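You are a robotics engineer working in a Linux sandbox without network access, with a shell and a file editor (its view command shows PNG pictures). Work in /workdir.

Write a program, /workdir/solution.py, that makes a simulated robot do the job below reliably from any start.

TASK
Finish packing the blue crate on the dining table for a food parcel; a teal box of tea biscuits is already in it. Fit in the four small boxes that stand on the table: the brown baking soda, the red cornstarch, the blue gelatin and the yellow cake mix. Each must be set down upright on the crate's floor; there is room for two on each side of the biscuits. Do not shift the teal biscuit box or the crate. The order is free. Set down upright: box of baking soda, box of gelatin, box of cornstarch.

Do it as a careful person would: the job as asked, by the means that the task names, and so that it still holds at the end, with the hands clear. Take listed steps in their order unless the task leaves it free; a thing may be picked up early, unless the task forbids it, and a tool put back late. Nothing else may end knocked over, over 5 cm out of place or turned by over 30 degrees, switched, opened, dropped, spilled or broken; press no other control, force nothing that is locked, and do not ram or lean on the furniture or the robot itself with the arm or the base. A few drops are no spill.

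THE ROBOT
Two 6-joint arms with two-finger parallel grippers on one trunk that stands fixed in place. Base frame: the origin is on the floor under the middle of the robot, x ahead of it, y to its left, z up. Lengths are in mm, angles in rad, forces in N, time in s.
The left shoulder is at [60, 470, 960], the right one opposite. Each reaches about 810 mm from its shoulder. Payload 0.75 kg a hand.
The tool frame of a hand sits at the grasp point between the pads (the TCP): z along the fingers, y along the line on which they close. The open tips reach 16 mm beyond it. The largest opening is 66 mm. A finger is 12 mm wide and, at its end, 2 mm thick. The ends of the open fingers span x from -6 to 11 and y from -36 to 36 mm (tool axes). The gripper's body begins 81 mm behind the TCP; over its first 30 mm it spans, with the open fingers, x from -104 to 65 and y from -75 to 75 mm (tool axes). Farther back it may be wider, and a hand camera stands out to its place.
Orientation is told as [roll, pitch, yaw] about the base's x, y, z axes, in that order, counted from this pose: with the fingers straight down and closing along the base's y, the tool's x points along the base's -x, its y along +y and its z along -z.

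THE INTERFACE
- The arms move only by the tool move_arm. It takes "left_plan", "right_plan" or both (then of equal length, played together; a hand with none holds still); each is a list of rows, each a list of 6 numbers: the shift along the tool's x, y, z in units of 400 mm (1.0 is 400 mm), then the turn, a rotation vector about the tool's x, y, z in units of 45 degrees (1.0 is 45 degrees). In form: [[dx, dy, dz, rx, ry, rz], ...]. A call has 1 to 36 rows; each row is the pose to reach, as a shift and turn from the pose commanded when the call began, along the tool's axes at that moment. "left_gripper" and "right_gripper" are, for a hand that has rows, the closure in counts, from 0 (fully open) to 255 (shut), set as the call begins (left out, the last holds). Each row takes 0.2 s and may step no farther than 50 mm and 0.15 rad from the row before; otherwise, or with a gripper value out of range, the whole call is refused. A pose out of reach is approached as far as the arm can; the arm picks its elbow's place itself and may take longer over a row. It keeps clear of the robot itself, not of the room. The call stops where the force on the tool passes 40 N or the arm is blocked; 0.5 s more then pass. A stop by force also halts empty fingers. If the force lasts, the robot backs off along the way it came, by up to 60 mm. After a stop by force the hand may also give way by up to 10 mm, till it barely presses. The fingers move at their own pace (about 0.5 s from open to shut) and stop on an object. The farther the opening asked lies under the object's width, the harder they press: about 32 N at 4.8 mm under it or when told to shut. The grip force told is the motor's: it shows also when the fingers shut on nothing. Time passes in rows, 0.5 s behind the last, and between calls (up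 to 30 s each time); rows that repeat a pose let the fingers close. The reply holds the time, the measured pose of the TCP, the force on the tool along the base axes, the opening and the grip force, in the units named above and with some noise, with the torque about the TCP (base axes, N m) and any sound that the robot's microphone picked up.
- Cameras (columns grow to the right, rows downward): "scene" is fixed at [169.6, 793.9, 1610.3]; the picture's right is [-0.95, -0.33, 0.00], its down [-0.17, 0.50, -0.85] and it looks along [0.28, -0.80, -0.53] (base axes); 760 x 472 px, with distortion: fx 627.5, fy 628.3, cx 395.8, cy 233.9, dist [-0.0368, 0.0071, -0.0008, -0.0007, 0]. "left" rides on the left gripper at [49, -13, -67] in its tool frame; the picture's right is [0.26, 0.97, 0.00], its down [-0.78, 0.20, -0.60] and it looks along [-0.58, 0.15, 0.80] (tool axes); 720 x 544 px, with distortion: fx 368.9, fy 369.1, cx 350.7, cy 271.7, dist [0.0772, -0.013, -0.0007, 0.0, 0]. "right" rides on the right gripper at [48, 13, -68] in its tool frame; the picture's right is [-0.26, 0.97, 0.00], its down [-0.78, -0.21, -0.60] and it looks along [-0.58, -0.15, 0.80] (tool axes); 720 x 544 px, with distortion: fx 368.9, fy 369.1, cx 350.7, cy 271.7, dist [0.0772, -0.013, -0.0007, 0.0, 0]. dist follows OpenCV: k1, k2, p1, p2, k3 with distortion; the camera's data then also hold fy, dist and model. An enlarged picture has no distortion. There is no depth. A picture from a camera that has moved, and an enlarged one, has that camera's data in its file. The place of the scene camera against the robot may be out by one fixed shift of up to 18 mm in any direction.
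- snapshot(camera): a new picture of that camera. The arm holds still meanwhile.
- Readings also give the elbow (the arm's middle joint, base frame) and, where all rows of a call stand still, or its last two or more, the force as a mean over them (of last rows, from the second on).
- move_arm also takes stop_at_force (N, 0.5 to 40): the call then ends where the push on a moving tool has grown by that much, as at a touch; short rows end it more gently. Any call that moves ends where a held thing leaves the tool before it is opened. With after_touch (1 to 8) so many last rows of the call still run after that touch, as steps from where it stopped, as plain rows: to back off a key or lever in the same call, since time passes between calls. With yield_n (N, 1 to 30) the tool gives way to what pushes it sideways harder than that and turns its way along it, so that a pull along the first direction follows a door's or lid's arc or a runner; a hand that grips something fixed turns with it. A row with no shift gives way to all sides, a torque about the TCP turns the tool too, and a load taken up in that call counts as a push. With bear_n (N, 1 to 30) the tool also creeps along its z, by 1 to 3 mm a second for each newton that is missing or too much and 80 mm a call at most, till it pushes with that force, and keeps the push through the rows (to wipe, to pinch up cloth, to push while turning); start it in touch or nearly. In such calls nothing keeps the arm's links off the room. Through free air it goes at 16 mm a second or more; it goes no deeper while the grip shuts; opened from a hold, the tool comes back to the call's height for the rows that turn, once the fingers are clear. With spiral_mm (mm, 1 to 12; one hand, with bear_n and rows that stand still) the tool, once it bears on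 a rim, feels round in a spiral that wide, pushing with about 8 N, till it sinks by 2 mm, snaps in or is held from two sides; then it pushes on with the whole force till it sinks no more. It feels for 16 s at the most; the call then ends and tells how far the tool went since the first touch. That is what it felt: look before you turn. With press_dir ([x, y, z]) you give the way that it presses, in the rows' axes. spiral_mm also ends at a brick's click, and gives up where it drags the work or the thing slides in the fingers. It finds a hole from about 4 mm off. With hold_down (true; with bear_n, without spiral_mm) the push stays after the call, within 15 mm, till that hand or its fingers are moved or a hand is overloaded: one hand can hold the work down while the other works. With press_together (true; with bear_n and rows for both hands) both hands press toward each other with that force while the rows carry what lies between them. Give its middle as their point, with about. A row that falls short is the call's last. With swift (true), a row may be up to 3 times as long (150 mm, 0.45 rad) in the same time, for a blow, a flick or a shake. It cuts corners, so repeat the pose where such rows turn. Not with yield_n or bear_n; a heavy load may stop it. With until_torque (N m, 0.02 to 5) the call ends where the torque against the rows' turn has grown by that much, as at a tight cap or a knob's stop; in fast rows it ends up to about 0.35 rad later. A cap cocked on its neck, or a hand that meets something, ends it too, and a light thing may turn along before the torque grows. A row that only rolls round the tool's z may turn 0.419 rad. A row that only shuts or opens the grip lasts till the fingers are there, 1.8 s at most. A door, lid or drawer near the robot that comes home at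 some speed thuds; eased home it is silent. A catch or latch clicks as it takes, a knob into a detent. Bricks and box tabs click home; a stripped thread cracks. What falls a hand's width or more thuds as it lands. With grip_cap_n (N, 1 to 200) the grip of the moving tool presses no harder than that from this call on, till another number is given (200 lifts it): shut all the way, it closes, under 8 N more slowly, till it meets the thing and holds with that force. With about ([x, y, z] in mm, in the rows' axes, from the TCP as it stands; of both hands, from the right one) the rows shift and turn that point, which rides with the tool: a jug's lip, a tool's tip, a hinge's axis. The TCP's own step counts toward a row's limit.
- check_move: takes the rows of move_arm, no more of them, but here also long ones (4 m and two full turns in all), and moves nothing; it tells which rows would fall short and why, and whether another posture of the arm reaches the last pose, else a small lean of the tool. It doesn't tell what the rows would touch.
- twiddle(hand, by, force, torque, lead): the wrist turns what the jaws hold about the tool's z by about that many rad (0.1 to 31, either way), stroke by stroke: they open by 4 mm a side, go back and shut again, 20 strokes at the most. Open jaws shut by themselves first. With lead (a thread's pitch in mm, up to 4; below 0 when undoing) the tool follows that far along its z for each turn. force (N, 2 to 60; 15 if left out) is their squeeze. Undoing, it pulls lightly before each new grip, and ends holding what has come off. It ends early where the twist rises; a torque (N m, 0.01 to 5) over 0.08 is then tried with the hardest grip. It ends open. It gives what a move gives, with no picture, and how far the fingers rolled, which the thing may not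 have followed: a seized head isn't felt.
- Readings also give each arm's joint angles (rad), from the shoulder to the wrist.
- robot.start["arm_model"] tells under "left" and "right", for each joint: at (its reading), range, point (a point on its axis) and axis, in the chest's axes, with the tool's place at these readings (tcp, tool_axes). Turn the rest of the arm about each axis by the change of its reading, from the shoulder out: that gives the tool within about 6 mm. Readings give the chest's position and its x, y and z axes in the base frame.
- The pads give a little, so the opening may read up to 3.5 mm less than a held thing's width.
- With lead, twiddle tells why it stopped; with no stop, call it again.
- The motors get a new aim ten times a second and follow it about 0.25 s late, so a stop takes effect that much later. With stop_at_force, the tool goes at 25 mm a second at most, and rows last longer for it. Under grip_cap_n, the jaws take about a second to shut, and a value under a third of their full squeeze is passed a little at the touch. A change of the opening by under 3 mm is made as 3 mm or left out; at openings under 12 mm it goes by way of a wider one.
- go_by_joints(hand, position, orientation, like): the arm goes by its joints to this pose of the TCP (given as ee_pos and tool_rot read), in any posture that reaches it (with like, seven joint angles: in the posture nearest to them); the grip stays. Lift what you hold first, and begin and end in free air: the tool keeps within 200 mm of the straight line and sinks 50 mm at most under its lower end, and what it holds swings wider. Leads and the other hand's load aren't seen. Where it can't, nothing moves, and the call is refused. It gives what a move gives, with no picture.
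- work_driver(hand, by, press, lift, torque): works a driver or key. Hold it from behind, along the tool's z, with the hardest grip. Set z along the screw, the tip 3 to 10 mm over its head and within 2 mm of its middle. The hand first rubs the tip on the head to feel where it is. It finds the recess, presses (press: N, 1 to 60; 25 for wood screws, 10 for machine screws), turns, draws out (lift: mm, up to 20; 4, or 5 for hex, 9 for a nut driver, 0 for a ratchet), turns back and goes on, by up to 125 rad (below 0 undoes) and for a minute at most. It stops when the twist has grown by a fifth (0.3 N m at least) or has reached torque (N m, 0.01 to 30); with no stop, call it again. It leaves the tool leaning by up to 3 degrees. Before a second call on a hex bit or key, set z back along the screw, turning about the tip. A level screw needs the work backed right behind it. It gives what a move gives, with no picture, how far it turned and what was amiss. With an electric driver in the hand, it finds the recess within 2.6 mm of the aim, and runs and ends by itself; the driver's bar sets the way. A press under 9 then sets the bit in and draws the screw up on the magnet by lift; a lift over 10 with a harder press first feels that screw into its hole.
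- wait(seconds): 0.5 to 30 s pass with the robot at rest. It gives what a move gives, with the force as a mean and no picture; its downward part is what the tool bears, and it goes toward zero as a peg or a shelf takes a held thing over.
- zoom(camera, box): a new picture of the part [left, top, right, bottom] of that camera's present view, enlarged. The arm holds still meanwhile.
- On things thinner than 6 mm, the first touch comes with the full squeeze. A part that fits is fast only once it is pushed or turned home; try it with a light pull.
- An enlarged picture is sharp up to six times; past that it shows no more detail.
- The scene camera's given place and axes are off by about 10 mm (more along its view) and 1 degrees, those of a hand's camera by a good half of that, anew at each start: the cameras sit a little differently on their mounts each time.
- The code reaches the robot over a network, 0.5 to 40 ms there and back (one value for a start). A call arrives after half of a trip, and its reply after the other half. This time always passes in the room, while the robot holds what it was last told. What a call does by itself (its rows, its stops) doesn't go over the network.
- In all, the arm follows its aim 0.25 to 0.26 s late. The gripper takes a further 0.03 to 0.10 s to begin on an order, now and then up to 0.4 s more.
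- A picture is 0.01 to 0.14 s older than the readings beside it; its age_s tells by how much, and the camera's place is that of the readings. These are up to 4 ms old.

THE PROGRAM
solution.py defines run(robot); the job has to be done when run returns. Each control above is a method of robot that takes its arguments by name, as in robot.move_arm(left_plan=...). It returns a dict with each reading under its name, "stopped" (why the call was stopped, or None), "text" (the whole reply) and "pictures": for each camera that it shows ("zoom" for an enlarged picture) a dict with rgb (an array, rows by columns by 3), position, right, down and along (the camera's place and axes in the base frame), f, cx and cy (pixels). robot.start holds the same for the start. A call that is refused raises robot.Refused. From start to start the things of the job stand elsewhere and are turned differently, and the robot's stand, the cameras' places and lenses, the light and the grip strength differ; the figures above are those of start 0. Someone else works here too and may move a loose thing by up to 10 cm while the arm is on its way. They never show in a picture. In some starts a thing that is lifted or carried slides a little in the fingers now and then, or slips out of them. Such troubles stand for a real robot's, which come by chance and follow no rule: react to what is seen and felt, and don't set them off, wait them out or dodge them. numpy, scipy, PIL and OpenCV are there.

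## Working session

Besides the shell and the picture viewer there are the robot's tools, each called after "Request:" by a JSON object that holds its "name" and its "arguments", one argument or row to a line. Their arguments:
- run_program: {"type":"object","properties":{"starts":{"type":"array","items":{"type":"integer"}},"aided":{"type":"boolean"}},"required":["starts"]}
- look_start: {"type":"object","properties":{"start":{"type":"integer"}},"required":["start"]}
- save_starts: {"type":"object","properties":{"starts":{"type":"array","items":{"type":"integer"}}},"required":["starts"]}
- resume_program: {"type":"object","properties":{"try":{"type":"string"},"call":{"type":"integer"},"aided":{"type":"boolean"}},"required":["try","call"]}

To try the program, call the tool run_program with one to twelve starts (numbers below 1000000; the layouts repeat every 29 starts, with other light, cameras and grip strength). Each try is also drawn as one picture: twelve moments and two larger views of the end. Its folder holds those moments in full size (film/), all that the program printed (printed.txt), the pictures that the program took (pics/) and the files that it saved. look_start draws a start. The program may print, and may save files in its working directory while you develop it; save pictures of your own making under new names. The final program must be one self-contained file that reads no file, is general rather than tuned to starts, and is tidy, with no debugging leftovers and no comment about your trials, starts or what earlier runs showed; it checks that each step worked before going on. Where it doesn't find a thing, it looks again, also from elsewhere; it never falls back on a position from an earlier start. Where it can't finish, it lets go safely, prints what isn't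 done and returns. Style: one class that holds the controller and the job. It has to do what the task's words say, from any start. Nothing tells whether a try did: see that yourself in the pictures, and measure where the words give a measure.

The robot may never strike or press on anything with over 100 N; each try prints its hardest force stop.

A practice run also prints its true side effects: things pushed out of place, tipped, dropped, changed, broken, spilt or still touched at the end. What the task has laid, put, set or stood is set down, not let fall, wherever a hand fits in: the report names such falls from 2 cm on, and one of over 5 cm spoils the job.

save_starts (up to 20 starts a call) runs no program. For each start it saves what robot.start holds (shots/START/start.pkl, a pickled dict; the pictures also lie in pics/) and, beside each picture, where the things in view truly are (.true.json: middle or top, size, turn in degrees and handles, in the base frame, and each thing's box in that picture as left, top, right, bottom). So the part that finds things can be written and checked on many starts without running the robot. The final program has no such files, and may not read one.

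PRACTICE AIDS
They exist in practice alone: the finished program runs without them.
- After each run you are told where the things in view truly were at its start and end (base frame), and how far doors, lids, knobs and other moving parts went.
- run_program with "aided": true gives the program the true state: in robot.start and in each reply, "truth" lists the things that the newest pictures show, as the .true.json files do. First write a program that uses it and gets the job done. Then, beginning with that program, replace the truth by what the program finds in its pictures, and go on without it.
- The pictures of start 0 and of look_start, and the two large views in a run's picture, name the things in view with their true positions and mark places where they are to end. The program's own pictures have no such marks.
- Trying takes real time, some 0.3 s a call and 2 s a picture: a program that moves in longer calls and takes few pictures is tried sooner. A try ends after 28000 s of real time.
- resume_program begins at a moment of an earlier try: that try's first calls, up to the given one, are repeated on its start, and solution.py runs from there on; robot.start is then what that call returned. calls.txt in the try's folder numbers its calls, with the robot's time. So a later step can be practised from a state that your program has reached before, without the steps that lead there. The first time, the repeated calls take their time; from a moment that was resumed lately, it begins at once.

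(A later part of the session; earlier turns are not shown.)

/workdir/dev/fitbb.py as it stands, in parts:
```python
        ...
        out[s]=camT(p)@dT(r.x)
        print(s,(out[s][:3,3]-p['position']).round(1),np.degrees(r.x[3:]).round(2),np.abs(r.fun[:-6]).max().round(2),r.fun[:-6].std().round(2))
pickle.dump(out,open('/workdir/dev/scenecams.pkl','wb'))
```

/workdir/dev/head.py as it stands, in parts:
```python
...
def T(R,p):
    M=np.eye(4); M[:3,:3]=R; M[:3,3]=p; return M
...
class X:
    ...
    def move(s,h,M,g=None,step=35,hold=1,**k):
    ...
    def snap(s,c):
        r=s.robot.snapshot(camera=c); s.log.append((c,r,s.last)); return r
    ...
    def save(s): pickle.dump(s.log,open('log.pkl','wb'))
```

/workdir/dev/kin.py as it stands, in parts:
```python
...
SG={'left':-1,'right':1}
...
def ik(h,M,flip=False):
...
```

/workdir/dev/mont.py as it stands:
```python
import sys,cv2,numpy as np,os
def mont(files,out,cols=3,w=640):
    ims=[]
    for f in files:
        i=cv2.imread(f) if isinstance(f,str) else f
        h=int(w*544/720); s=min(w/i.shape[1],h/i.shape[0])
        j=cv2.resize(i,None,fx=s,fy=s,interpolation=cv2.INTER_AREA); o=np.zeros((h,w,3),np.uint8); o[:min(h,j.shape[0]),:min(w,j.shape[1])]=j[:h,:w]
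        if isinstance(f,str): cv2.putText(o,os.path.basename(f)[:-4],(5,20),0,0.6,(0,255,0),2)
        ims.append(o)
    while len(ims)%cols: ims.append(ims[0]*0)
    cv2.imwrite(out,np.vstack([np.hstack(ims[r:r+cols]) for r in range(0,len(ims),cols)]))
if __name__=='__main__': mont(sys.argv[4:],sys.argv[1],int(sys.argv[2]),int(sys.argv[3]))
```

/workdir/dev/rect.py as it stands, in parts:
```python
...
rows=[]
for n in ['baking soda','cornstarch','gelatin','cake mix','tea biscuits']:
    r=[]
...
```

View /workdir/pics/a.png

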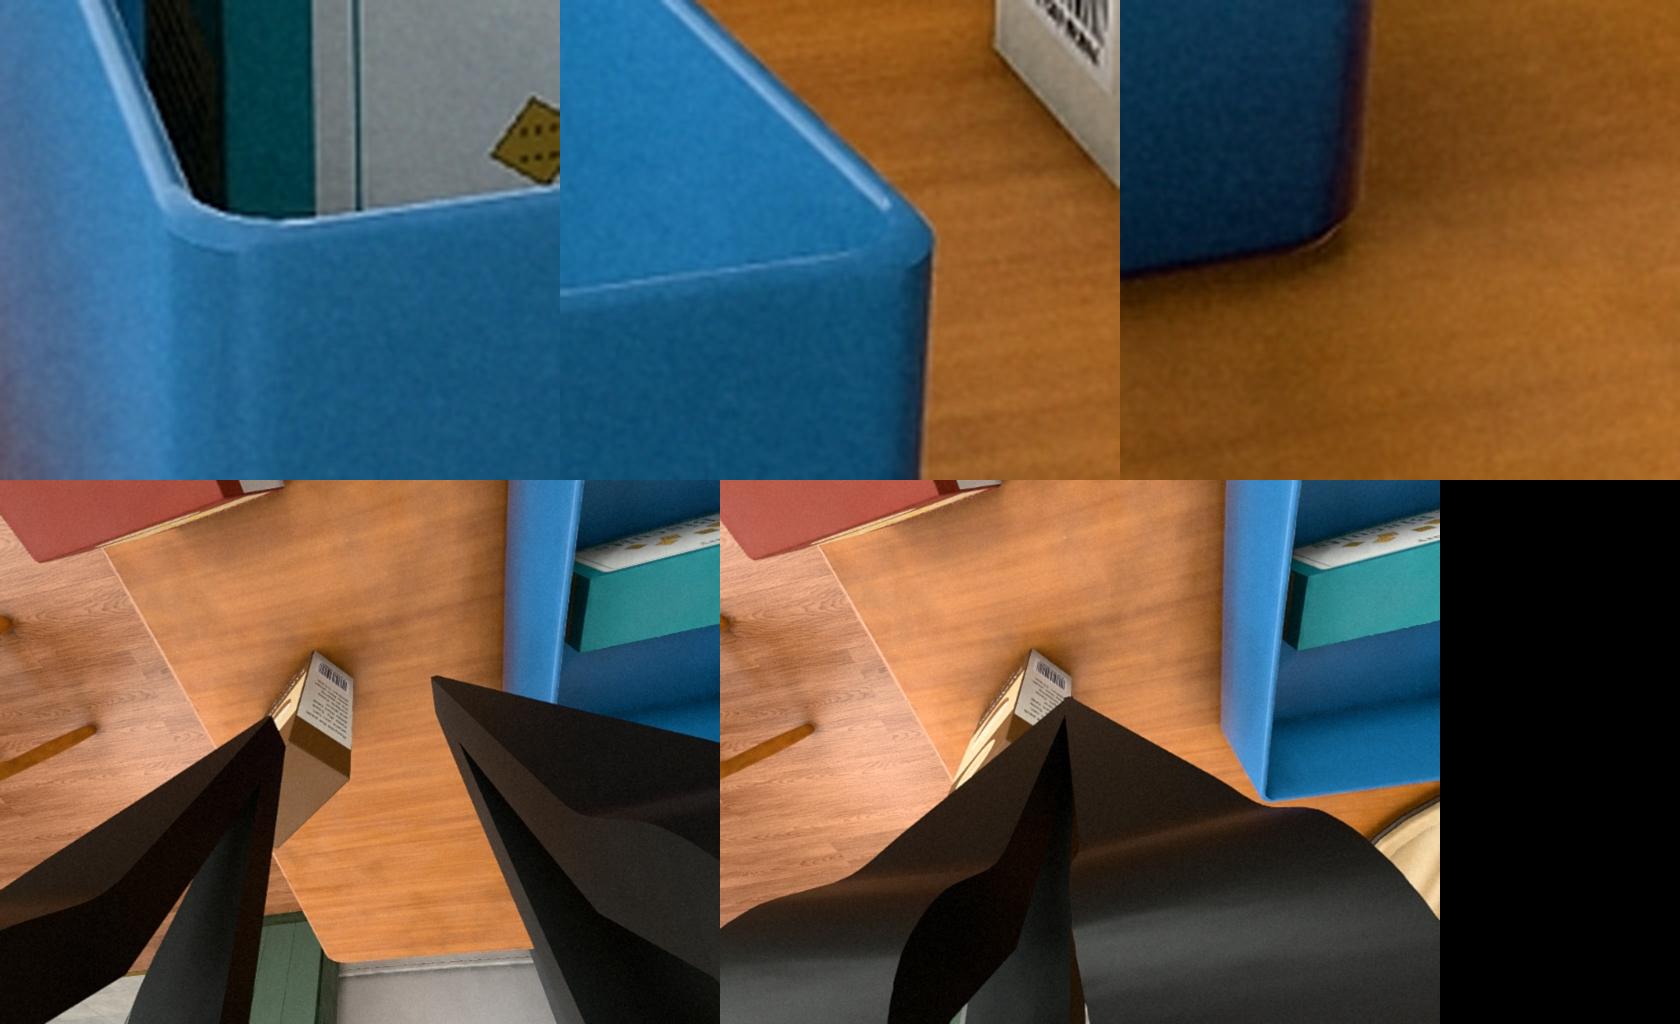

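```bash
mkdir -p /workdir/src; cd /workdir/src; cat > a_head.py <<'EOF'
"""Pack four small boxes upright into the blue crate, two on each side of the biscuits.

The arm's readings and the cameras' given places are too rough for the few millimetres of room in the crate.  So the
edges of the crate, the boxes and the fingers are fitted in every picture, and one Kalman filter keeps the places of
the things together with the errors of the arms and cameras.  All moves are planned and corrected in that estimate.

Lengths are in mm, angles in rad, poses are 4 x 4 matrices in the base frame.
"""
import itertools
from types import SimpleNamespace as Record

import cv2
import numpy as np
from scipy.spatial.transform import Rotation

DEG = np.pi / 180
EX, EY, EZ = np.eye(3)
HANDS = ("left", "right")

# The things: half sizes, and the colours of their print.
BOX = np.array([42.5, 22.5, 70.0])
CRATE = np.array([130.0, 100.0, 50.0])
BISCUITS = np.array([22.5, 75.0, 35.0])
WALL = 4.0
TABLE_HEIGHT = 755.0
BOXES = {"baking soda": "brown", "cornstarch": "red", "gelatin": "navy", "cake mix": "yellow"}

# Hue and its tolerance in degrees, then the ranges of saturation and value.
COLOURS = {
    "brown": (26, 6, 0.22, 1.0, 0.15, 0.92),
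    "red": (8, 8, 0.30, 1.0, 0.20, 1.0),
    "yellow": (37, 6, 0.38, 1.0, 0.40, 1.0),
    "navy": (204, 14, 0.10, 0.75, 0.05, 0.72),
    "pale": (42, 22, 0.0, 0.50, 0.42, 1.0),
    "teal": (181, 9, 0.35, 1.0, 0.25, 1.0),
    "blue": (207, 8, 0.42, 1.0, 0.15, 1.0),
    "dark": (0, 180, 0.0, 1.0, 0.0, 0.40),
    "any": (0, 180, 0.0, 1.0, 0.0, 1.0),
}
COLOUR_NAMES = list(COLOURS)
COLOUR_TABLE = np.array(list(COLOURS.values()), np.float32)
PALE, ANY = COLOUR_NAMES.index("pale"), COLOUR_NAMES.index("any")


# ---------------------------------------------------------------------------------------------------------------------
# Poses


def turn(axis, angle):
    """Rotation matrices about the x, y or z axis (0, 1, 2), for one angle or an array of them."""
    angle = np.asarray(angle, float)
    i, j = (axis + 1) % 3, (axis + 2) % 3
    out = np.zeros(angle.shape + (3, 3))
    out[..., axis, axis] = 1
    out[..., i, i] = out[..., j, j] = np.cos(angle)
    out[..., j, i] = np.sin(angle)
    out[..., i, j] = -np.sin(angle)
    return out


def pose(rotation=np.eye(3), position=(0, 0, 0)):
    rotation, position = np.asarray(rotation, float), np.asarray(position, float)
    out = np.zeros(np.broadcast_shapes(rotation.shape[:-2], position.shape[:-1]) + (4, 4))
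    out[..., :3, :3], out[..., :3, 3], out[..., 3, 3] = rotation, position, 1
    return out


def inverse(p):
    back = np.swapaxes(p[..., :3, :3], -1, -2)
    return pose(back, -(back @ p[..., :3, 3:])[..., 0])


def shifted(p, shift):
    return pose(p[..., :3, :3], p[..., :3, 3] + shift)


def step_pose(step):
    """The pose of a shift and a rotation vector."""
    return pose(Rotation.from_rotvec(step[..., 3:]).as_matrix(), step[..., :3])


def pose_step(p):
    return np.concatenate([p[..., :3, 3], Rotation.from_matrix(p[..., :3, :3]).as_rotvec()], -1)


def carry(p, points):
    """Points (n x 3) of a frame, in the frame that its pose or poses are given in."""
    return points @ np.swapaxes(p[..., :3, :3], -1, -2) + p[..., None, :3, 3]


def unit(v):
    return v / (np.linalg.norm(v, axis=-1, keepdims=True) + 1e-9)


def wrap(angle, period=2 * np.pi):
    return (angle + period / 2) % period - period / 2


def yaw_of(p):
    return np.arctan2(p[..., 1, 0], p[..., 0, 0])


def tilt_of(p):
    return np.arccos(np.clip(p[..., 2, 2], -1, 1))


def corners(half):
    return np.array(list(itertools.product((-1, 1), repeat=3))) * half

EOF
cat > b_vision.py <<'EOF'

# ---------------------------------------------------------------------------------------------------------------------
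# Edge models and their fit to pictures


def edge_samples(start, end, side_a, side_b, radius=0.0, spacing=6.0):
    """Points along an edge.  A side is (normal of its face, direction from the edge into it, colour, extent)."""
    start, end = np.array(start, float), np.array(end, float)
    count = max(2, round(np.linalg.norm(end - start) / spacing))
    sides = [np.r_[n, d, COLOUR_NAMES.index(colour), extent] for n, d, colour, extent in (side_a, side_b)]
    return [np.r_[start + (end - start) * (k + 0.5) / count, unit(end - start), radius, sides[0], sides[1]]
            for k in range(count)]


def edge_model(samples):
    rows = np.array(samples)
    sides = rows[:, 7:].reshape(-1, 2, 8)
    return Record(point=rows[:, :3], along=rows[:, 3:6], radius=rows[:, 6], normal=sides[..., :3],
                  inward=sides[..., 3:6], colour=sides[..., 6].astype(int), extent=sides[..., 7])


def box_model(colour):
    """A small box: coloured top and bands, an oval and a pale panel on the faces, a pale panel on the narrow sides."""
    x, y, z = BOX
    band, foot, side_band = z - 35.0, z - 95.2, z - 28.0
    out = []
    for s in (-1, 1):
        face, side = s * EY, s * EX
        out += edge_samples((-x, s * y, z), (x, s * y, z), (EZ, -face, colour, 45), (face, -EZ, colour, 20))
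        out += edge_samples((s * x, -y, z), (s * x, y, z), (EZ, -side, colour, 85), (side, -EZ, colour, 28))
        out += edge_samples((-x, s * y, -z), (x, s * y, -z), (-EZ, -face, colour, 45), (face, EZ, colour, 40))
        out += edge_samples((s * x, -y, -z), (s * x, y, -z), (-EZ, -side, colour, 85), (side, EZ, "pale", 15))
        for level, up in ((band, EZ), (foot, -EZ)):
            out += edge_samples((-x, s * y, level), (x, s * y, level), (face, up, colour, 12), (face, -up, "pale", 15))
        out += edge_samples((s * x, -y, side_band), (s * x, y, side_band),
                            (side, EZ, colour, 28), (side, -EZ, "pale", 15), spacing=4.5)
        for t in (-1, 1):
            for high, low, on_face, on_side in ((z, side_band, colour, colour), (band, foot, "pale", "pale"),
                                                (foot, -z, colour, "pale")):
                out += edge_samples((t * x, s * y, high), (t * x, s * y, low),
                                    (face, -t * EX, on_face, 85), (t * EX, -face, on_side, 45))
        for a in np.arange(16) * np.pi / 8:
            outward = unit(np.array([np.cos(a) / 25.5, 0, np.sin(a) / 11.9]))
            point = np.array([25.5 * np.cos(a), s * y, z - 16.8 + 11.9 * np.sin(a)])
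            along = np.cross(EY, outward) * 0.01
            out += edge_samples(point - along, point + along, (face, outward, colour, 7), (face, -outward, "pale", 9))[:1]
    return edge_model(out)


def crate_model():
    """The rounded rim, the rounded upright corners and the foot of the walls."""
    x, y, z = CRATE
    r, bend = WALL / 2, 10.0
    out = []
    for s in (-1, 1):
        for normal, across, along, length in ((s * EX, x, EY, y), (s * EY, y, EX, x)):
            run = along * (length - bend)
            rim, foot = normal * (across - r) + EZ * (z - r), normal * across - EZ * z
            out += edge_samples(rim - run, rim + run, (normal, -EZ, "blue", 100), (-normal, -EZ, "blue", 100), r, 8)
            out += edge_samples(foot - run, foot + run, (normal, EZ, "blue", 100), (-EZ, -normal, "blue", 100), 0, 10)
        for t in (-1, 1):
            axis = np.array([s * (x - bend), t * (y - bend), 0])
            out += edge_samples(axis - EZ * (z - 5), axis + EZ * (z - 5),
                                (s * EX, -t * EY, "blue", 200), (t * EY, -s * EX, "blue", 200), bend, 8)
    return edge_model(out)


def biscuit_model():
    """The top and the upper part of the upright edges; the pale labels begin just under the top."""
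    x, y, z = BISCUITS
    out = []
    for s in (-1, 1):
        out += edge_samples((s * x, -y, z), (s * x, y, z), (EZ, -s * EX, "teal", 45), (s * EX, -EZ, "any", 4))
        out += edge_samples((-x, s * y, z), (x, s * y, z), (EZ, -s * EY, "teal", 150), (s * EY, -EZ, "any", 70))
        for t in (-1, 1):
            out += edge_samples((s * x, t * y, z), (s * x, t * y, 0),
                                (s * EX, -t * EY, "teal", 9), (t * EY, -s * EX, "any", 45))
    return edge_model(out)


def hsv_of(rgb):
    flat = np.ascontiguousarray(rgb, np.float32).reshape(-1, 1, 3) / 255
    return cv2.cvtColor(flat, cv2.COLOR_RGB2HSV).reshape(rgb.shape)


def colour_match(hsv, colour):
    """From 0 to 1: how well each pixel agrees with a colour (its index, or an array of them)."""
    hue, tolerance, s_low, s_high, v_low, v_high = np.moveaxis(COLOUR_TABLE[colour], -1, 0)
    h, s, v = np.moveaxis(hsv, -1, 0)
    off_hue = np.maximum(np.abs(wrap(h - hue, 360)) - tolerance, 0) / (2 + 0.12 / (s * v + 0.01) ** 2)
    off_s = np.maximum(np.maximum(s_low - s, s - s_high), 0) / 0.08
    off_v = np.maximum(np.maximum(v_low - v, v - v_high), 0) / 0.10
    return 1 / (1 + off_hue ** 2 + off_s ** 2 + off_v ** 2)


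def contrast(a, b):
    """The step between two colours, relative to their brightness; a change of tint counts more than one of light."""
    d = a - b
    light, red, blue = d.mean(-1), d[..., 0] - d[..., 1], (d[..., 0] + d[..., 1]) / 2 - d[..., 2]
    return np.sqrt(light ** 2 + 1.5 * red ** 2 + blue ** 2) / (60 + (a + b).mean(-1) / 2)


def make_view(picture):
    """A picture without its distortion, with the camera's given pose."""
    f, cx, cy = (float(picture[key]) for key in ("f", "cx", "cy"))
    image = np.ascontiguousarray(picture["rgb"], np.float32)
    height, width = image.shape[:2]
    usable = np.zeros((height, width), np.uint8)
    usable[3:-3, 3:-3] = 1
    if picture.get("dist") is not None:
        given = np.array([[f, 0, cx], [0, picture.get("fy", f), cy], [0, 0, 1]])
        plain = np.array([[f, 0, cx], [0, f, cy], [0, 0, 1]])
        maps = cv2.initUndistortRectifyMap(given, np.array(picture["dist"], float), None, plain, (width, height),
                                           cv2.CV_32FC1)
        image, usable = cv2.remap(image, *maps, cv2.INTER_LINEAR), cv2.remap(usable, *maps, cv2.INTER_NEAREST)
    axes = Rotation.from_matrix(np.array([picture["right"], picture["down"], picture["along"]], float).T).as_matrix()
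    return Record(image=image, usable=usable, f=f, centre=np.array([cx, cy]), given=pose(axes, picture["position"]))


def project(view, points):
    return points[..., :2] * (view.f / np.maximum(points[..., 2:], 1.0)) + view.centre


def pixel_at(image, pixels):
    """Nearest pixels; those outside the picture take its border."""
    column = np.clip(pixels[..., 0] + 0.5, 0, image.shape[1] - 1).astype(np.intp)
    row = np.clip(pixels[..., 1] + 0.5, 0, image.shape[0] - 1).astype(np.intp)
    return image[row, column]


def behind_blocks(eye, points, blocks):
    """Which points are hidden from the eye by any of the blocks, each a (pose, half size)."""
    hidden = np.zeros(points.shape[:-1], bool)
    for place, half in blocks:
        start = (eye - place[:3, 3]) @ place[:3, :3]
        ray = (points - eye) @ place[:3, :3] + 1e-9
        one, two = (-half - start) / ray, (half - start) / ray
        enter, leave = np.minimum(one, two).max(-1), np.maximum(one, two).min(-1)
        hidden |= (enter < leave) & (leave > 0) & (enter < 1)
    return hidden


def behind_balls(eye, points, balls):
    """Which points are hidden from the eye by any of the balls, each a row of centre and radius."""
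    ray, centre = unit(points - eye), balls[:, :3] - eye
    along = ray @ centre.T
    near = (centre ** 2).sum(-1) - along ** 2 < balls[:, 3] ** 2
    return (near & (along > 0) & (along < np.linalg.norm(points - eye, axis=-1)[:, None])).any(-1)


def visible_edges(view, model, relative, hidden):
    """The model's samples as the camera should see them with the body at this pose in the camera's frame."""
    rotation, eye = relative[:3, :3], inverse(relative)[:3, 3]
    ray = unit(model.point - eye)
    facing = -(model.normal * ray[:, None]).sum(-1) > 0
    first = np.where(facing[:, 0], 0, 1)
    index = np.arange(len(first))
    across = unit(np.cross(ray, model.along))
    across *= -np.sign((across * model.inward[index, first]).sum(-1, keepdims=True))
    point = model.point + across * model.radius[:, None]
    seen = carry(relative, point)
    scale = view.f / np.maximum(seen[:, 2], 1.0)
    pixel = project(view, seen)
    along = project(view, seen + model.along @ rotation.T) - pixel
    normal = unit(along[:, ::-1] * (1, -1))
    normal *= np.sign((normal * (project(view, seen + across @ rotation.T) - pixel)).sum(-1, keepdims=True))
    width = np.abs((model.inward * across[:, None]).sum(-1)) * model.extent * scale[:, None]
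    both = facing.all(-1)
    keep = facing.any(-1) & (seen[:, 2] > 15) & ~(both & (model.radius > 0)) & ~(both & (width.min(-1) < 3.0))
    keep &= (pixel_at(view.usable, pixel) > 0) & (np.linalg.norm(along, axis=-1) > 0.25 * scale)
    keep[keep] = ~hidden(point[keep], eye)
    inner = np.where(width[index, first] > 4.0, model.colour[index, first], ANY)
    outer = np.where(both & (width[:, 1] > 4.0), model.colour[:, 1], ANY)
    pull = np.c_[normal, -(normal * (pixel - view.centre)).sum(-1) / view.f] * scale[:, None] @ rotation
    jacobian = np.c_[pull, np.cross(point, pull)]
    return Record(pixel=pixel[keep], normal=normal[keep], inner=inner[keep], outer=outer[keep], outline=~both[keep],
                  jacobian=jacobian[keep], scale=scale[keep])


def edge_candidates(view, edges, reach, count=6):
    """For each sample, the offsets along its normal of the likeliest steps in the picture, and their weights."""
    offsets = np.arange(-reach - 4, reach + 5)
    along = edges.normal[:, ::-1] * (1, -1)
    line = edges.pixel[:, None] + offsets[:, None] * edges.normal[:, None]
    profile = sum(cv2.remap(view.image, (line + k * along[:, None]).astype(np.float32), None, cv2.INTER_LINEAR,
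                            borderMode=cv2.BORDER_REPLICATE) for k in (-2, -1, 0, 1, 2)) / 5
    step = contrast(profile[:, 2:], profile[:, :-2])
    before, middle, after = step[:, 2:-4], step[:, 3:-3], step[:, 4:-2]
    inside, outside = (profile[:, 1:-7] + profile[:, 2:-6]) / 2, (profile[:, 6:-2] + profile[:, 7:-1]) / 2
    inner, outer = edges.inner[:, None], edges.outer[:, None]
    hsv_outside = hsv_of(outside)
    weight = middle ** 2 / (middle ** 2 + 0.08 ** 2)
    weight *= colour_match(hsv_of(inside), inner) * colour_match(hsv_outside, outer)
    weight *= 1 - 0.5 * colour_match(hsv_outside, inner) * (edges.outline[:, None] & (inner != ANY))
    paler = ((outer == PALE) * 1 - (inner == PALE)) * ((inner != ANY) & (outer != ANY))
    weight *= np.where(paler * (outside.min(-1) - inside.min(-1)) < 0, 0.1, 1.0)
    weight *= (middle >= before) & (middle > after) & (middle > 0.035) & (pixel_at(view.usable, line[:, 4:-4]) > 0)
    place = offsets[4:-4] + 0.5 * (before - after) / np.minimum(before + after - 2 * middle, -1e-6)
    best = np.argsort(-weight, axis=1)[:, :count]
    place, weight = np.take_along_axis(place, best, 1), np.take_along_axis(weight, best, 1)
    return np.where(weight > 0, place, 0.0), weight


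def align_edges(edges, place, weight, offset, spread, starts, blur):
    """The step of the body's pose that best lays its edges on the candidates, by annealing from several starts.

    The pose is offset from its prediction already, and spread is the covariance of that prediction.
    """
    jacobian, information = edges.jacobian, np.linalg.inv(spread)
    sharp = np.hypot(0.9, 0.35 * edges.scale)
    share = 1 / (3.0 * sharp ** 2)
    steps = starts.copy()
    for level in np.r_[np.geomspace(blur, 1.0, 8 if blur > 2 else 2), 1.0, 1.0]:
        width = sharp * level
        miss = place - (steps @ jacobian.T)[..., None]
        fit = weight * np.exp(-0.5 * (miss / width[:, None]) ** 2)
        total = fit.sum(-1)
        trust = total / (total + 0.08)
        pull = (fit * miss).sum(-1) / (total + 1e-9)
        gain = trust * share / level
        normal = (jacobian.T * gain[:, None]) @ jacobian
        slope = (gain * pull) @ jacobian
        cost = (((steps + offset) @ information) * (steps + offset)).sum(-1) / 2 - np.log1p(total / 0.08).sum(-1) / 3
        moved = np.linalg.solve(normal + information, (slope - (steps + offset) @ information)[..., None])[..., 0]
        steps += moved
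    k = np.argmin(cost)
    return Record(step=steps[k], normal=normal[k], slope=slope[k] - normal[k] @ moved[k], support=trust[k].mean(),
                  evidence=-cost[k], count=len(place))


def fit_body(view, model, predicted, spread, hidden, rng):
    """Fit a body in one picture.  Gives its pose in the camera's frame and the fit's normal equations, or None."""
    relative, result = predicted, None
    for stage in range(4):
        edges = visible_edges(view, model, relative, hidden)
        if len(edges.pixel) < 10:
            return None
        doubt = np.percentile(np.sqrt(((edges.jacobian @ spread) * edges.jacobian).sum(-1)), 80)
        margin = 3 + np.median(edges.scale)
        if stage == 0:
            reach, blur = min(3.5 * doubt + margin, 110), np.clip(0.4 * doubt, 1.5, 9)
            starts = rng.multivariate_normal(np.zeros(6), spread * 1.7, int(np.clip(5 * doubt, 6, 60)))
            starts[0] = 0
        else:
            reach, blur = margin + (min(doubt, 12) if stage == 1 else 0), 3.0 if stage == 1 and doubt > 3 else 1.3
            starts = np.zeros((1, 6))
        place, weight = edge_candidates(view, edges, int(reach) + 1)
        result = align_edges(edges, place, weight, pose_step(inverse(predicted) @ relative), spread, starts, blur)
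        relative = relative @ step_pose(result.step)
        if stage and np.abs(edges.jacobian @ result.step).max() < 0.5:
            break
    result.relative = relative
    return result

EOF
cat > ../dev/vis.py <<'EOF'
import sys; sys.path.insert(0,'/workdir/dev')
import pickle, json, time
exec(open('/workdir/src/a_head.py').read()+open('/workdir/src/b_vision.py').read())
from mont import mont
np.set_printoptions(precision=2,suppress=True,linewidth=200)
def draw(im,view,model,rel,hidden,col=(0,255,0),k=1):
    e=visible_edges(view,model,rel,hidden)
    for p,n in zip(e.pixel,e.normal):
        t=n[::-1]*(1,-1)*1.5
        cv2.line(im,tuple((((p-t+.5)*k-.5)*16).astype(int)),tuple((((p+t+.5)*k-.5)*16).astype(int)),col,1,cv2.LINE_AA,4)
def bgr(view,k=1): return cv2.resize(view.image[:,:,::-1].clip(0,255).astype(np.uint8),None,fx=k,fy=k)
EOF
cd ../dev; cat > fing.py <<'EOF'
from vis import *
# rough finger triangulation from two openings (right hand), then where the tips lie over starts
L=pickle.load(open('../runs/004_start8/log.pkl','rb'))
ims=[]
for h in HANDS:
    acc=[]
    for s in range(40):
        d=pickle.load(open(f'../shots/{s}/start.pkl','rb')); v=make_view(d['pictures'][h]); acc.append(v.image.max(-1)<95)
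    m=np.mean(acc,0); im=cv2.cvtColor((255-255*m).astype(np.uint8),cv2.COLOR_GRAY2BGR)
    tool=pose(Rotation.from_euler('xyz',d[h+'_tool_rot']).as_matrix()@np.diag([-1.,1,-1]),d[h+'_ee_pos'])
    rel=inverse(v.given)@tool
    for sg in(-1,1):
        for a,b in [((6,33,16),(-6,33,16)),((6,35,16),(27,58,-42)),((-6,33,16),(-28,39,-45)),((6,33,16),(28,39,-45))]:
            u=project(v,carry(rel,np.array([a,b])*(1,sg,1))); cv2.line(im,tuple(u[0].astype(int)),tuple(u[1].astype(int)),(0,0,255),1)
    ims.append(im)
cv2.imwrite('../pics/a.png',np.hstack(ims))
EOF
python3 fing.py
```

```text
(no output)
```

View /workdir/pics/a.png

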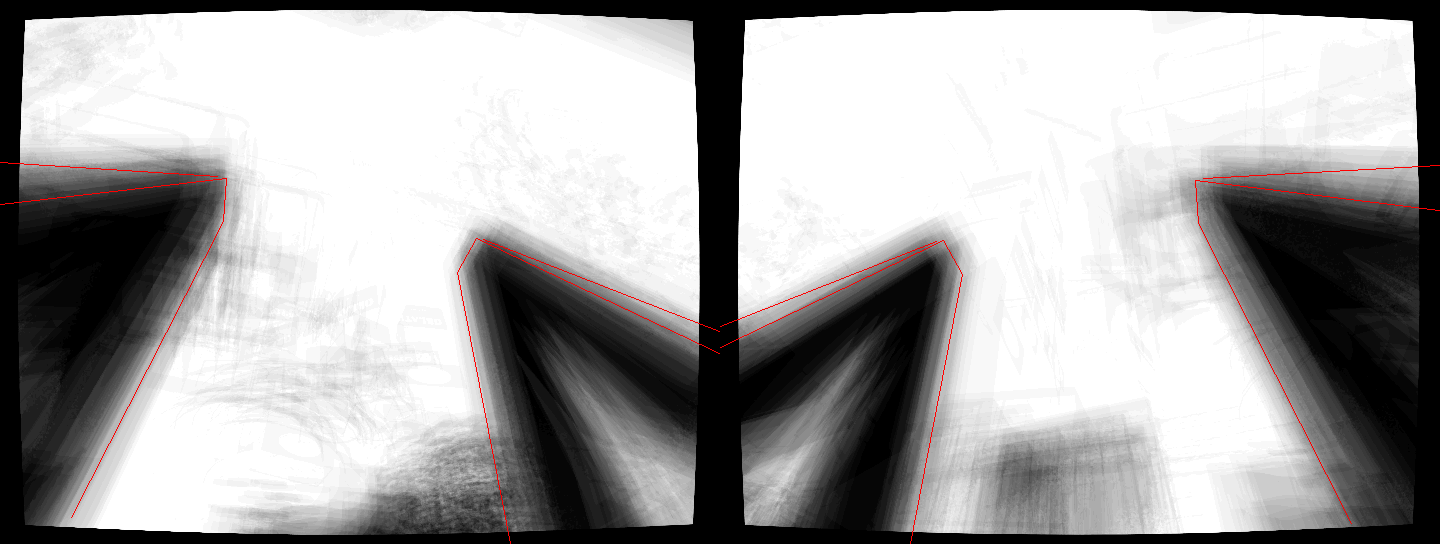

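```bash
cd /workdir/dev; cat > fing2.py <<'EOF'
from vis import *
from scipy.optimize import least_squares
rng=np.random.default_rng(0)
def lines(p,w):
    A=np.array([p[0],p[1],16]);B=np.array([p[2],p[3],p[4]]);A2=np.array([p[5],p[6],16+p[4]-16]); 
    U=np.array([p[7],p[8],-24]);D=np.array([p[9],p[10],-24])
    out=[]
    for s in(-1,1):
        f=lambda v:(v+[0,w/2,0])*(1,s,1)
        out+=[(f(A),f(U),-EX),(f(A2),f(B),s*EY),(f(B),f(D),s*EY)]
    return out
def model(p,w):
    o=[];ids=[]
    for k,(a,b,inw) in enumerate(lines(p,w)):
        n=np.array([.6,0,-.8]) if k%3 else EX
        e=edge_samples(a+(b-a)*(.1 if k%3==1 else .03),b+(a-b)*(.1 if k%3==1 else 0),(n,inw,'dark',20),(-n,inw,'dark',20),0,1.5 if k%3==1 else 2.5); o+=e; ids+=[k]*len(e)
    return edge_model(o),np.array(ids)
p0=np.array([6,2,-6,0,16,6,0,20,18,-20,4.])
data=[]
def tl(d,h): return pose(Rotation.from_euler('xyz',d[h+'_tool_rot']).as_matrix()@np.diag([-1.,1,-1]),d[h+'_ee_pos'])
items=[]
for h in HANDS:
    for s in range(40):
        d=pickle.load(open(f'../shots/{s}/start.pkl','rb')); items.append((make_view(d['pictures'][h]),tl(d,h),d[h+'_width'],(h,s)))
L=pickle.load(open('../runs/004_start8/log.pkl','rb'))
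R=[l for l in L if l[0]=='right']
for l in (R[0],R[2],R[3]): items.append((make_view(l[1]['pictures']['right']),tl(l[2],'right'),l[2]['right_width'],('right',8)))
keys=sorted(set(i[3] for i in items))
nohid=lambda P,e:np.zeros(len(P),bool)
for it in range(2):
    data=[];sup=[];ims=[]
    for v,t,w,key in items:
        rel=inverse(v.given)@t; m,ids=model(p0,w)
        c=inverse(rel)[:3,3]; K=np.eye(6); K[:3,3:]=np.array([[0,-c[2],c[1]],[c[2],0,-c[0]],[-c[1],c[0],0]])
        S=K@np.diag([3.5**2]*3+[(0.6*DEG)**2]*3)@K.T
        r=fit_body(v,m,rel,S,nohid,rng); sup.append(r.support)
        if len(ims)<6 and key[1]%7==0: im=bgr(v); draw(im,v,m,r.relative,nohid); ims.append(im)
        if r.support<0.6: continue
        e=visible_edges(v,m,r.relative,nohid); pl,wt=edge_candidates(v,e,5)
        full=project(v,carry(r.relative,m.point)); idx=np.argmin(np.linalg.norm(e.pixel[:,None]-full,axis=-1),1)
        ok=wt[:,0]>0.4; data.append((keys.index(key),v,rel,w,(e.pixel+e.normal*pl[:,:1])[ok],ids[idx][ok],pose_step(r.relative@inverse(rel))))
    print(np.percentile(sup,[0,10,50]),len(data))
    def res(x):
        p=x[:11]; M=x[11:].reshape(-1,6); out=[(p-[6,2,-6,0,16,6,0,20,18,-20,4.])/[3,3,3,3,1,3,.3,9,9,9,9],(M/([3]*3+[.6*DEG]*3)).ravel()]
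        SP=step_pose(M)
        for k,v,rel,w,px,ids,_ in data:
            ln=np.array([l[:2] for l in lines(p,w)]); u=project(v,carry(SP[k]@rel,ln.reshape(-1,3))).reshape(6,2,2)
            n=unit((u[:,1]-u[:,0])[:,::-1]*(1,-1)); out.append(((px-u[ids,0])*n[ids]).sum(-1)/1.5)
        return np.concatenate(out)
    M=np.zeros((len(keys),6))
    for d in data: M[d[0]]=d[-1]
    x=np.r_[p0,M.ravel()]
    from scipy.sparse import lil_matrix
    n=len(res(x)); sp=lil_matrix((n,len(x)),dtype=int); sp[:,:11]=1; 
    for i in range(len(x)): sp[i,i]=1
    o=len(x)
    for d in data: sp[o:o+len(d[4]),11+6*d[0]:17+6*d[0]]=1; o+=len(d[4])
    r=least_squares(res,x,jac_sparsity=sp,loss='soft_l1',x_scale='jac',max_nfev=25); p0=r.x[:11]; M=r.x[11:].reshape(-1,6)
    print(p0,'rms px',1.5*r.fun[len(x):].std(),'mount mean',M.mean(0)*[1,1,1,57,57,57],'sd',M.std(0)*[1,1,1,57,57,57])
mont(ims,'../pics/a.png',3,560)
EOF
time python3 fing2.py
```

```text
[0.44 0.56 0.63] 63
[  8.19   2.85  -2.52   0.52  15.91   6.37   0.39  21.59  12.53 -15.51   3.77] rms px 1.3964658473190057 mount mean [ 0.3   0.25  0.12 -0.06 -0.08 -0.05] sd [3.09 2.78 4.8  0.55 0.66 0.58]
[0.7  0.73 0.78] 83
[  7.83   3.3   -2.26   0.46  16.08   6.49   0.15  16.5   19.17 -16.38   4.24] rms px 0.9415485431218648 mount mean [ 0.01 -0.   -0.02 -0.02 -0.06 -0.05] sd [3.12 3.49 6.21 0.33 0.47 0.39]
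real	0m6.588s
user	0m6.658s
sys	0m0.424s
```

View /workdir/pics/a.png

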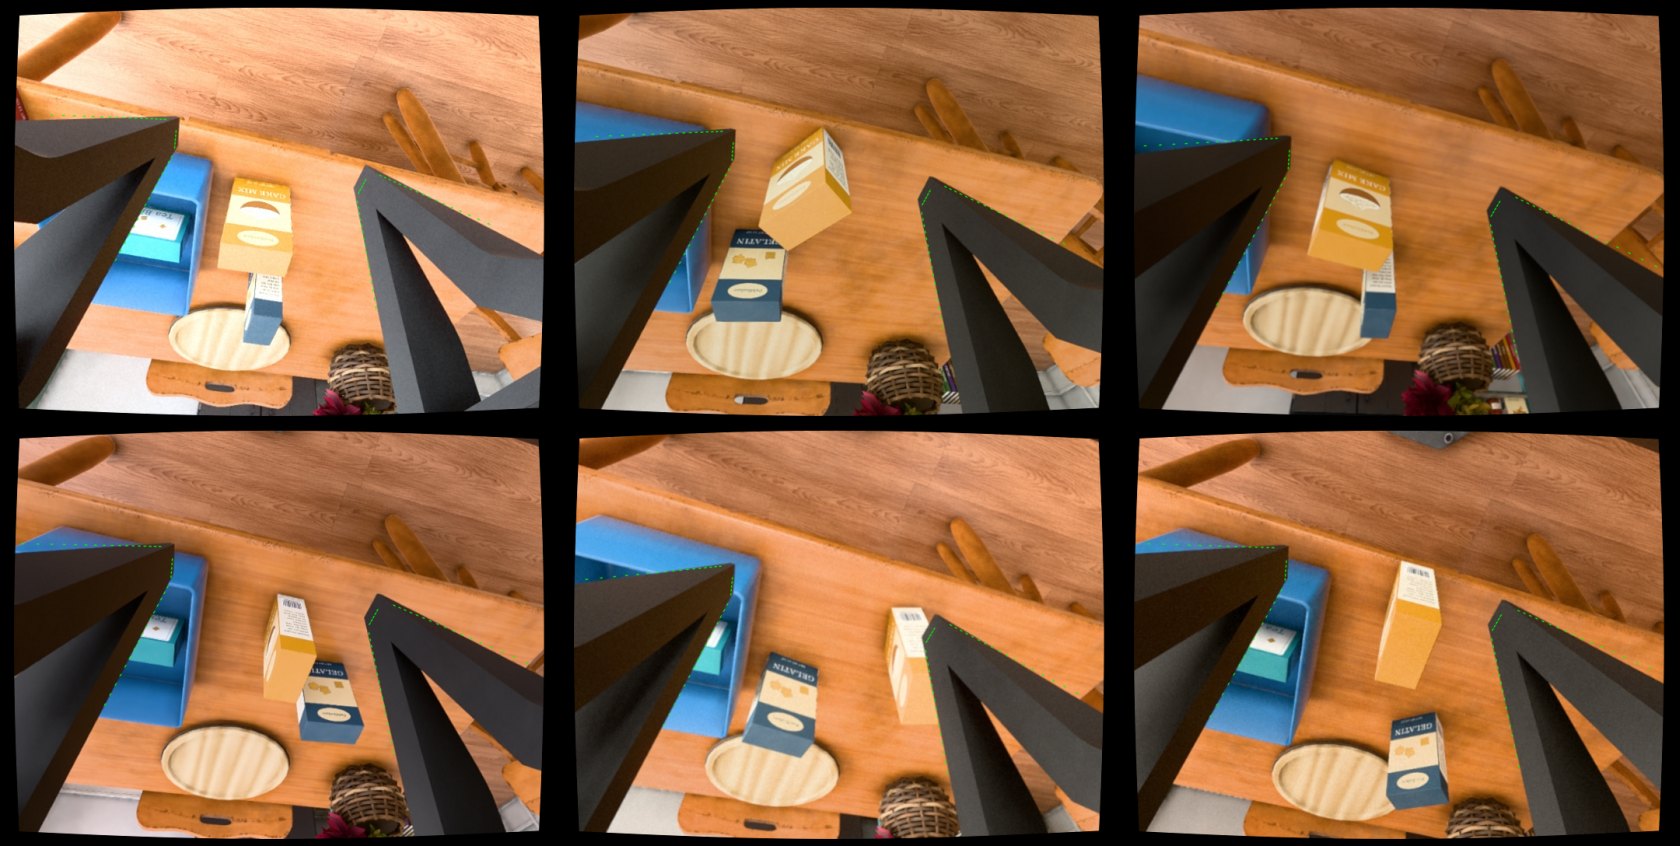

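```bash
cd /workdir/dev; python3 - <<'EOF'
s=open('fing2.py').read()
s=s.replace("for it in range(2):","p0=np.array([7.83,3.3,-2.26,0.46,16.08,6.49,0.15,16.5,19.17,-16.38,4.24])\nfor it in range(4):")
i=s.index("    from scipy.sparse"); j=s.index("    print(p0,'rms")
s=s[:i]+'''    for _ in range(6):
        f=res(x); J=np.zeros((len(f),len(x))); own=np.full(len(f),-1); own[11:len(x)]=np.arange(len(x)-11)//6; o=len(x)
        for d in data: own[o:o+len(d[4])]=d[0]; o+=len(d[4])
        for i in range(11): e=np.zeros(len(x)); e[i]=1e-4; J[:,i]=(res(x+e)-f)/1e-4
        for i in range(6):
            e=np.zeros(len(x)); e[11+i::6]=1e-5; g=(res(x+e)-f)/1e-5; rows=np.where(own>=0)[0]; J[rows,11+6*own[rows]+i]=g[rows]
        w_=1/(1+(f/0.8)**2); w_[:len(x)]=1
        x=x-np.linalg.solve(J.T@(J*w_[:,None]),J.T@(w_*f))
    p0=x[:11]; M=x[11:].reshape(-1,6); r=Record(fun=res(x))
'''+s[j:]
s=s.replace("[3]*3+[.6*DEG]*3","[3,3,5]+[.5*DEG]*3").replace("[3.5**2]*3","[4.5**2]*3").replace("edge_candidates(v,e,5)","edge_candidates(v,e,8)").replace("[6,2,-6,0,16,6,0,20,18,-20,4.])/[3,3,3,3,1,3,.3,","[8,2,-3,0,16,8,0,20,18,-20,4.])/[3,3,3,3,1,3,3,")
s=s.replace("im=bgr(v); draw(im,v,m,r.relative,nohid); ims.append(im)","im=bgr(v,2); draw(im,v,m,r.relative,nohid,k=2); ims.append(im[250:750,300:1160])")
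open('fing2.py','w').write(s)
EOF
time python3 fing2.py
```

```text
[0.87 0.9  0.91] 83
[  7.95   3.02  -1.74   0.15  16.37   8.     0.2   16.26  19.53 -16.04   4.02] rms px 0.7426569329943364 mount mean [-0.09 -0.02  0.12  0.   -0.02 -0.08] sd [3.33 3.34 6.84 0.29 0.23 0.32]
[0.88 0.9  0.91] 83
[  7.93   3.08  -1.72   0.13  16.34   8.     0.19  16.24  19.59 -16.03   4.01] rms px 0.7874503275392488 mount mean [-0.09 -0.02  0.11  0.   -0.02 -0.08] sd [3.33 3.35 6.83 0.29 0.23 0.32]
[0.88 0.9  0.91] 83
[  7.93   3.09  -1.71   0.13  16.34   8.     0.19  16.24  19.59 -16.03   4.01] rms px 0.7811926906860032 mount mean [-0.09 -0.02  0.11  0.   -0.02 -0.08] sd [3.33 3.35 6.83 0.29 0.23 0.32]
[0.88 0.9  0.91] 83
[  7.92   3.09  -1.72   0.13  16.34   8.     0.19  16.24  19.59 -16.03   4.01] rms px 0.7780159258633144 mount mean [-0.09 -0.02  0.11  0.   -0.02 -0.08] sd [3.33 3.35 6.83 0.29 0.23 0.32]
real	0m8.218s
user	0m10.874s
sys	0m0.536s
```

View /workdir/pics/a.png

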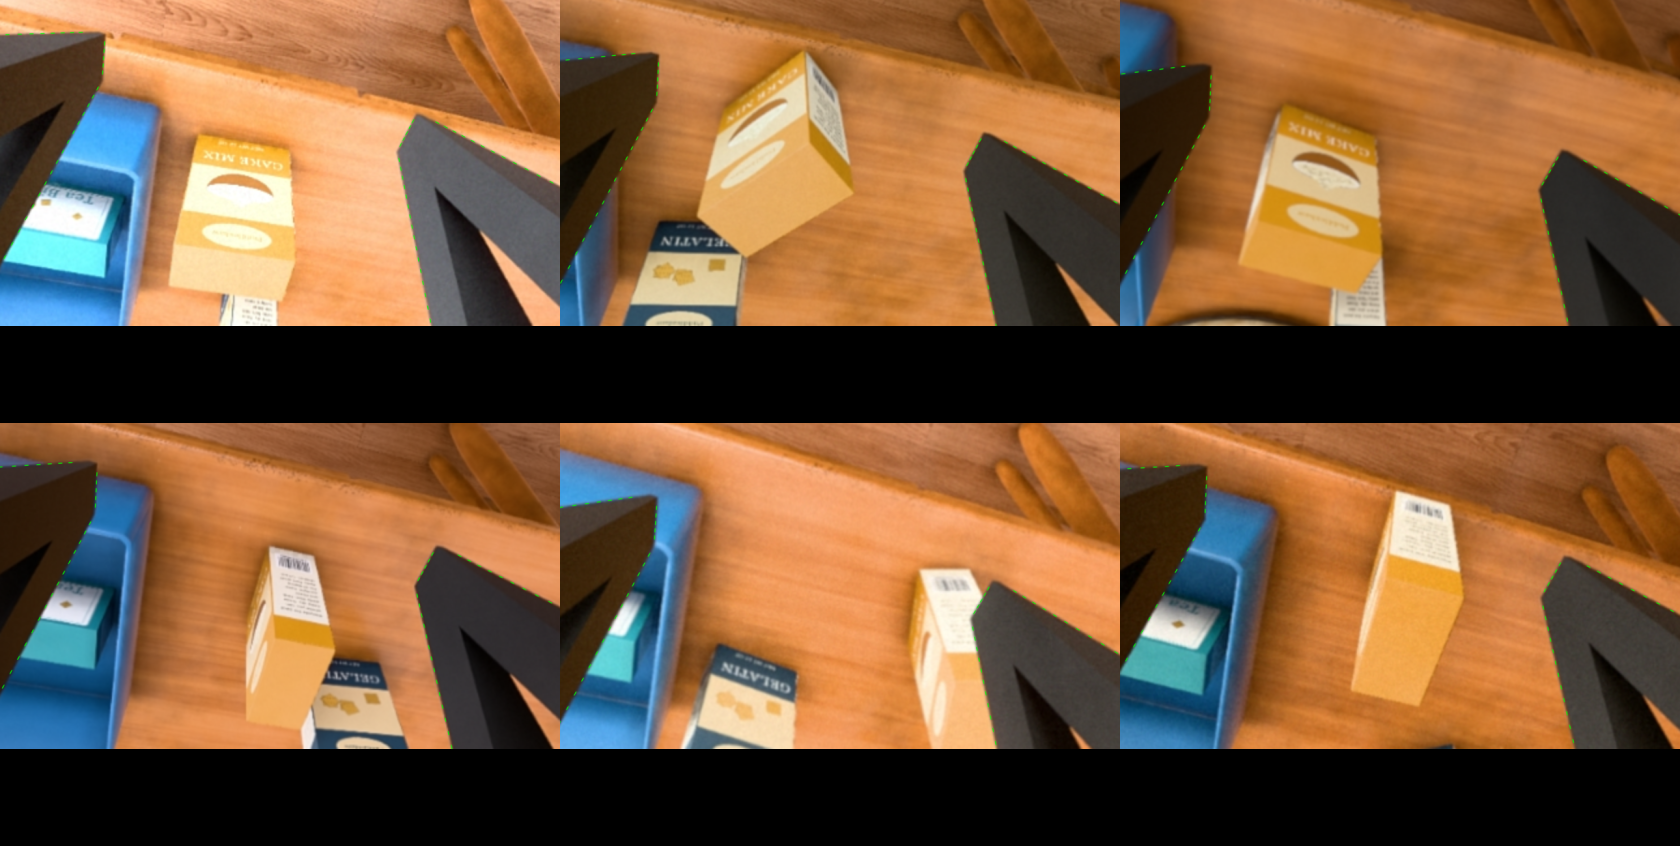

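```bash
cd /workdir; cat dev/head.py > solution.py; sed -n '/^SH=/,/^def tool/p' dev/kin.py >> solution.py; cat >> solution.py <<'EOF'
def run(robot):
    x=X(robot); rng=np.random.default_rng(1)
    c=np.array([t for t in robot.start['truth'] if 'crate' in t['name']][0]['centre'])
    park={'left':T(tool(-20,0),[330,330,1080]),'right':T(tool(20,0),[330,-400,1080])}
    def go(h,M):
        A=x.cmd[h]; 
        wa=A[:3,3]-200*A[:3,2]; wb=M[:3,3]-200*M[:3,2]; rv=Rot.from_matrix(A[:3,:3].T@M[:3,:3]).as_rotvec()
        for t in (0.25,0.5,0.75):
            R=A[:3,:3]@Rot.from_rotvec(rv*t).as_matrix(); x.move(h,T(R,wa+(wb-wa)*t+200*R[:,2]),hold=0)
        x.move(h,M,hold=3)
    for h in park: go(h,park[h])
    for h in park:
        n=0
        while n<13:
            az=-SG[h]*rng.uniform(-110,30); al=rng.uniform(-20,50); R=tool(az,al)
            p=np.array([rng.uniform(330,620),c[1]-SG[h]*rng.uniform(-30,330),rng.uniform(965,1100)])
            M=T(R,p); q=ik(h,M)
            if q is None or q[3]<0.6 or not 0.3<q[5]<2.1 or abs(q[4])>1.6 or abs(q[6])>2.2: continue
            cam=p+R@[48,0,-68]; look=R@[-0.42,0,0.9]; d=c+[0,0,30]-cam
            if look@d/np.linalg.norm(d)<0.9: continue
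            go(h,M); x.snap(h); n+=1
        go(h,park[h])
    x.save()
EOF
```

```text
(no output)
```

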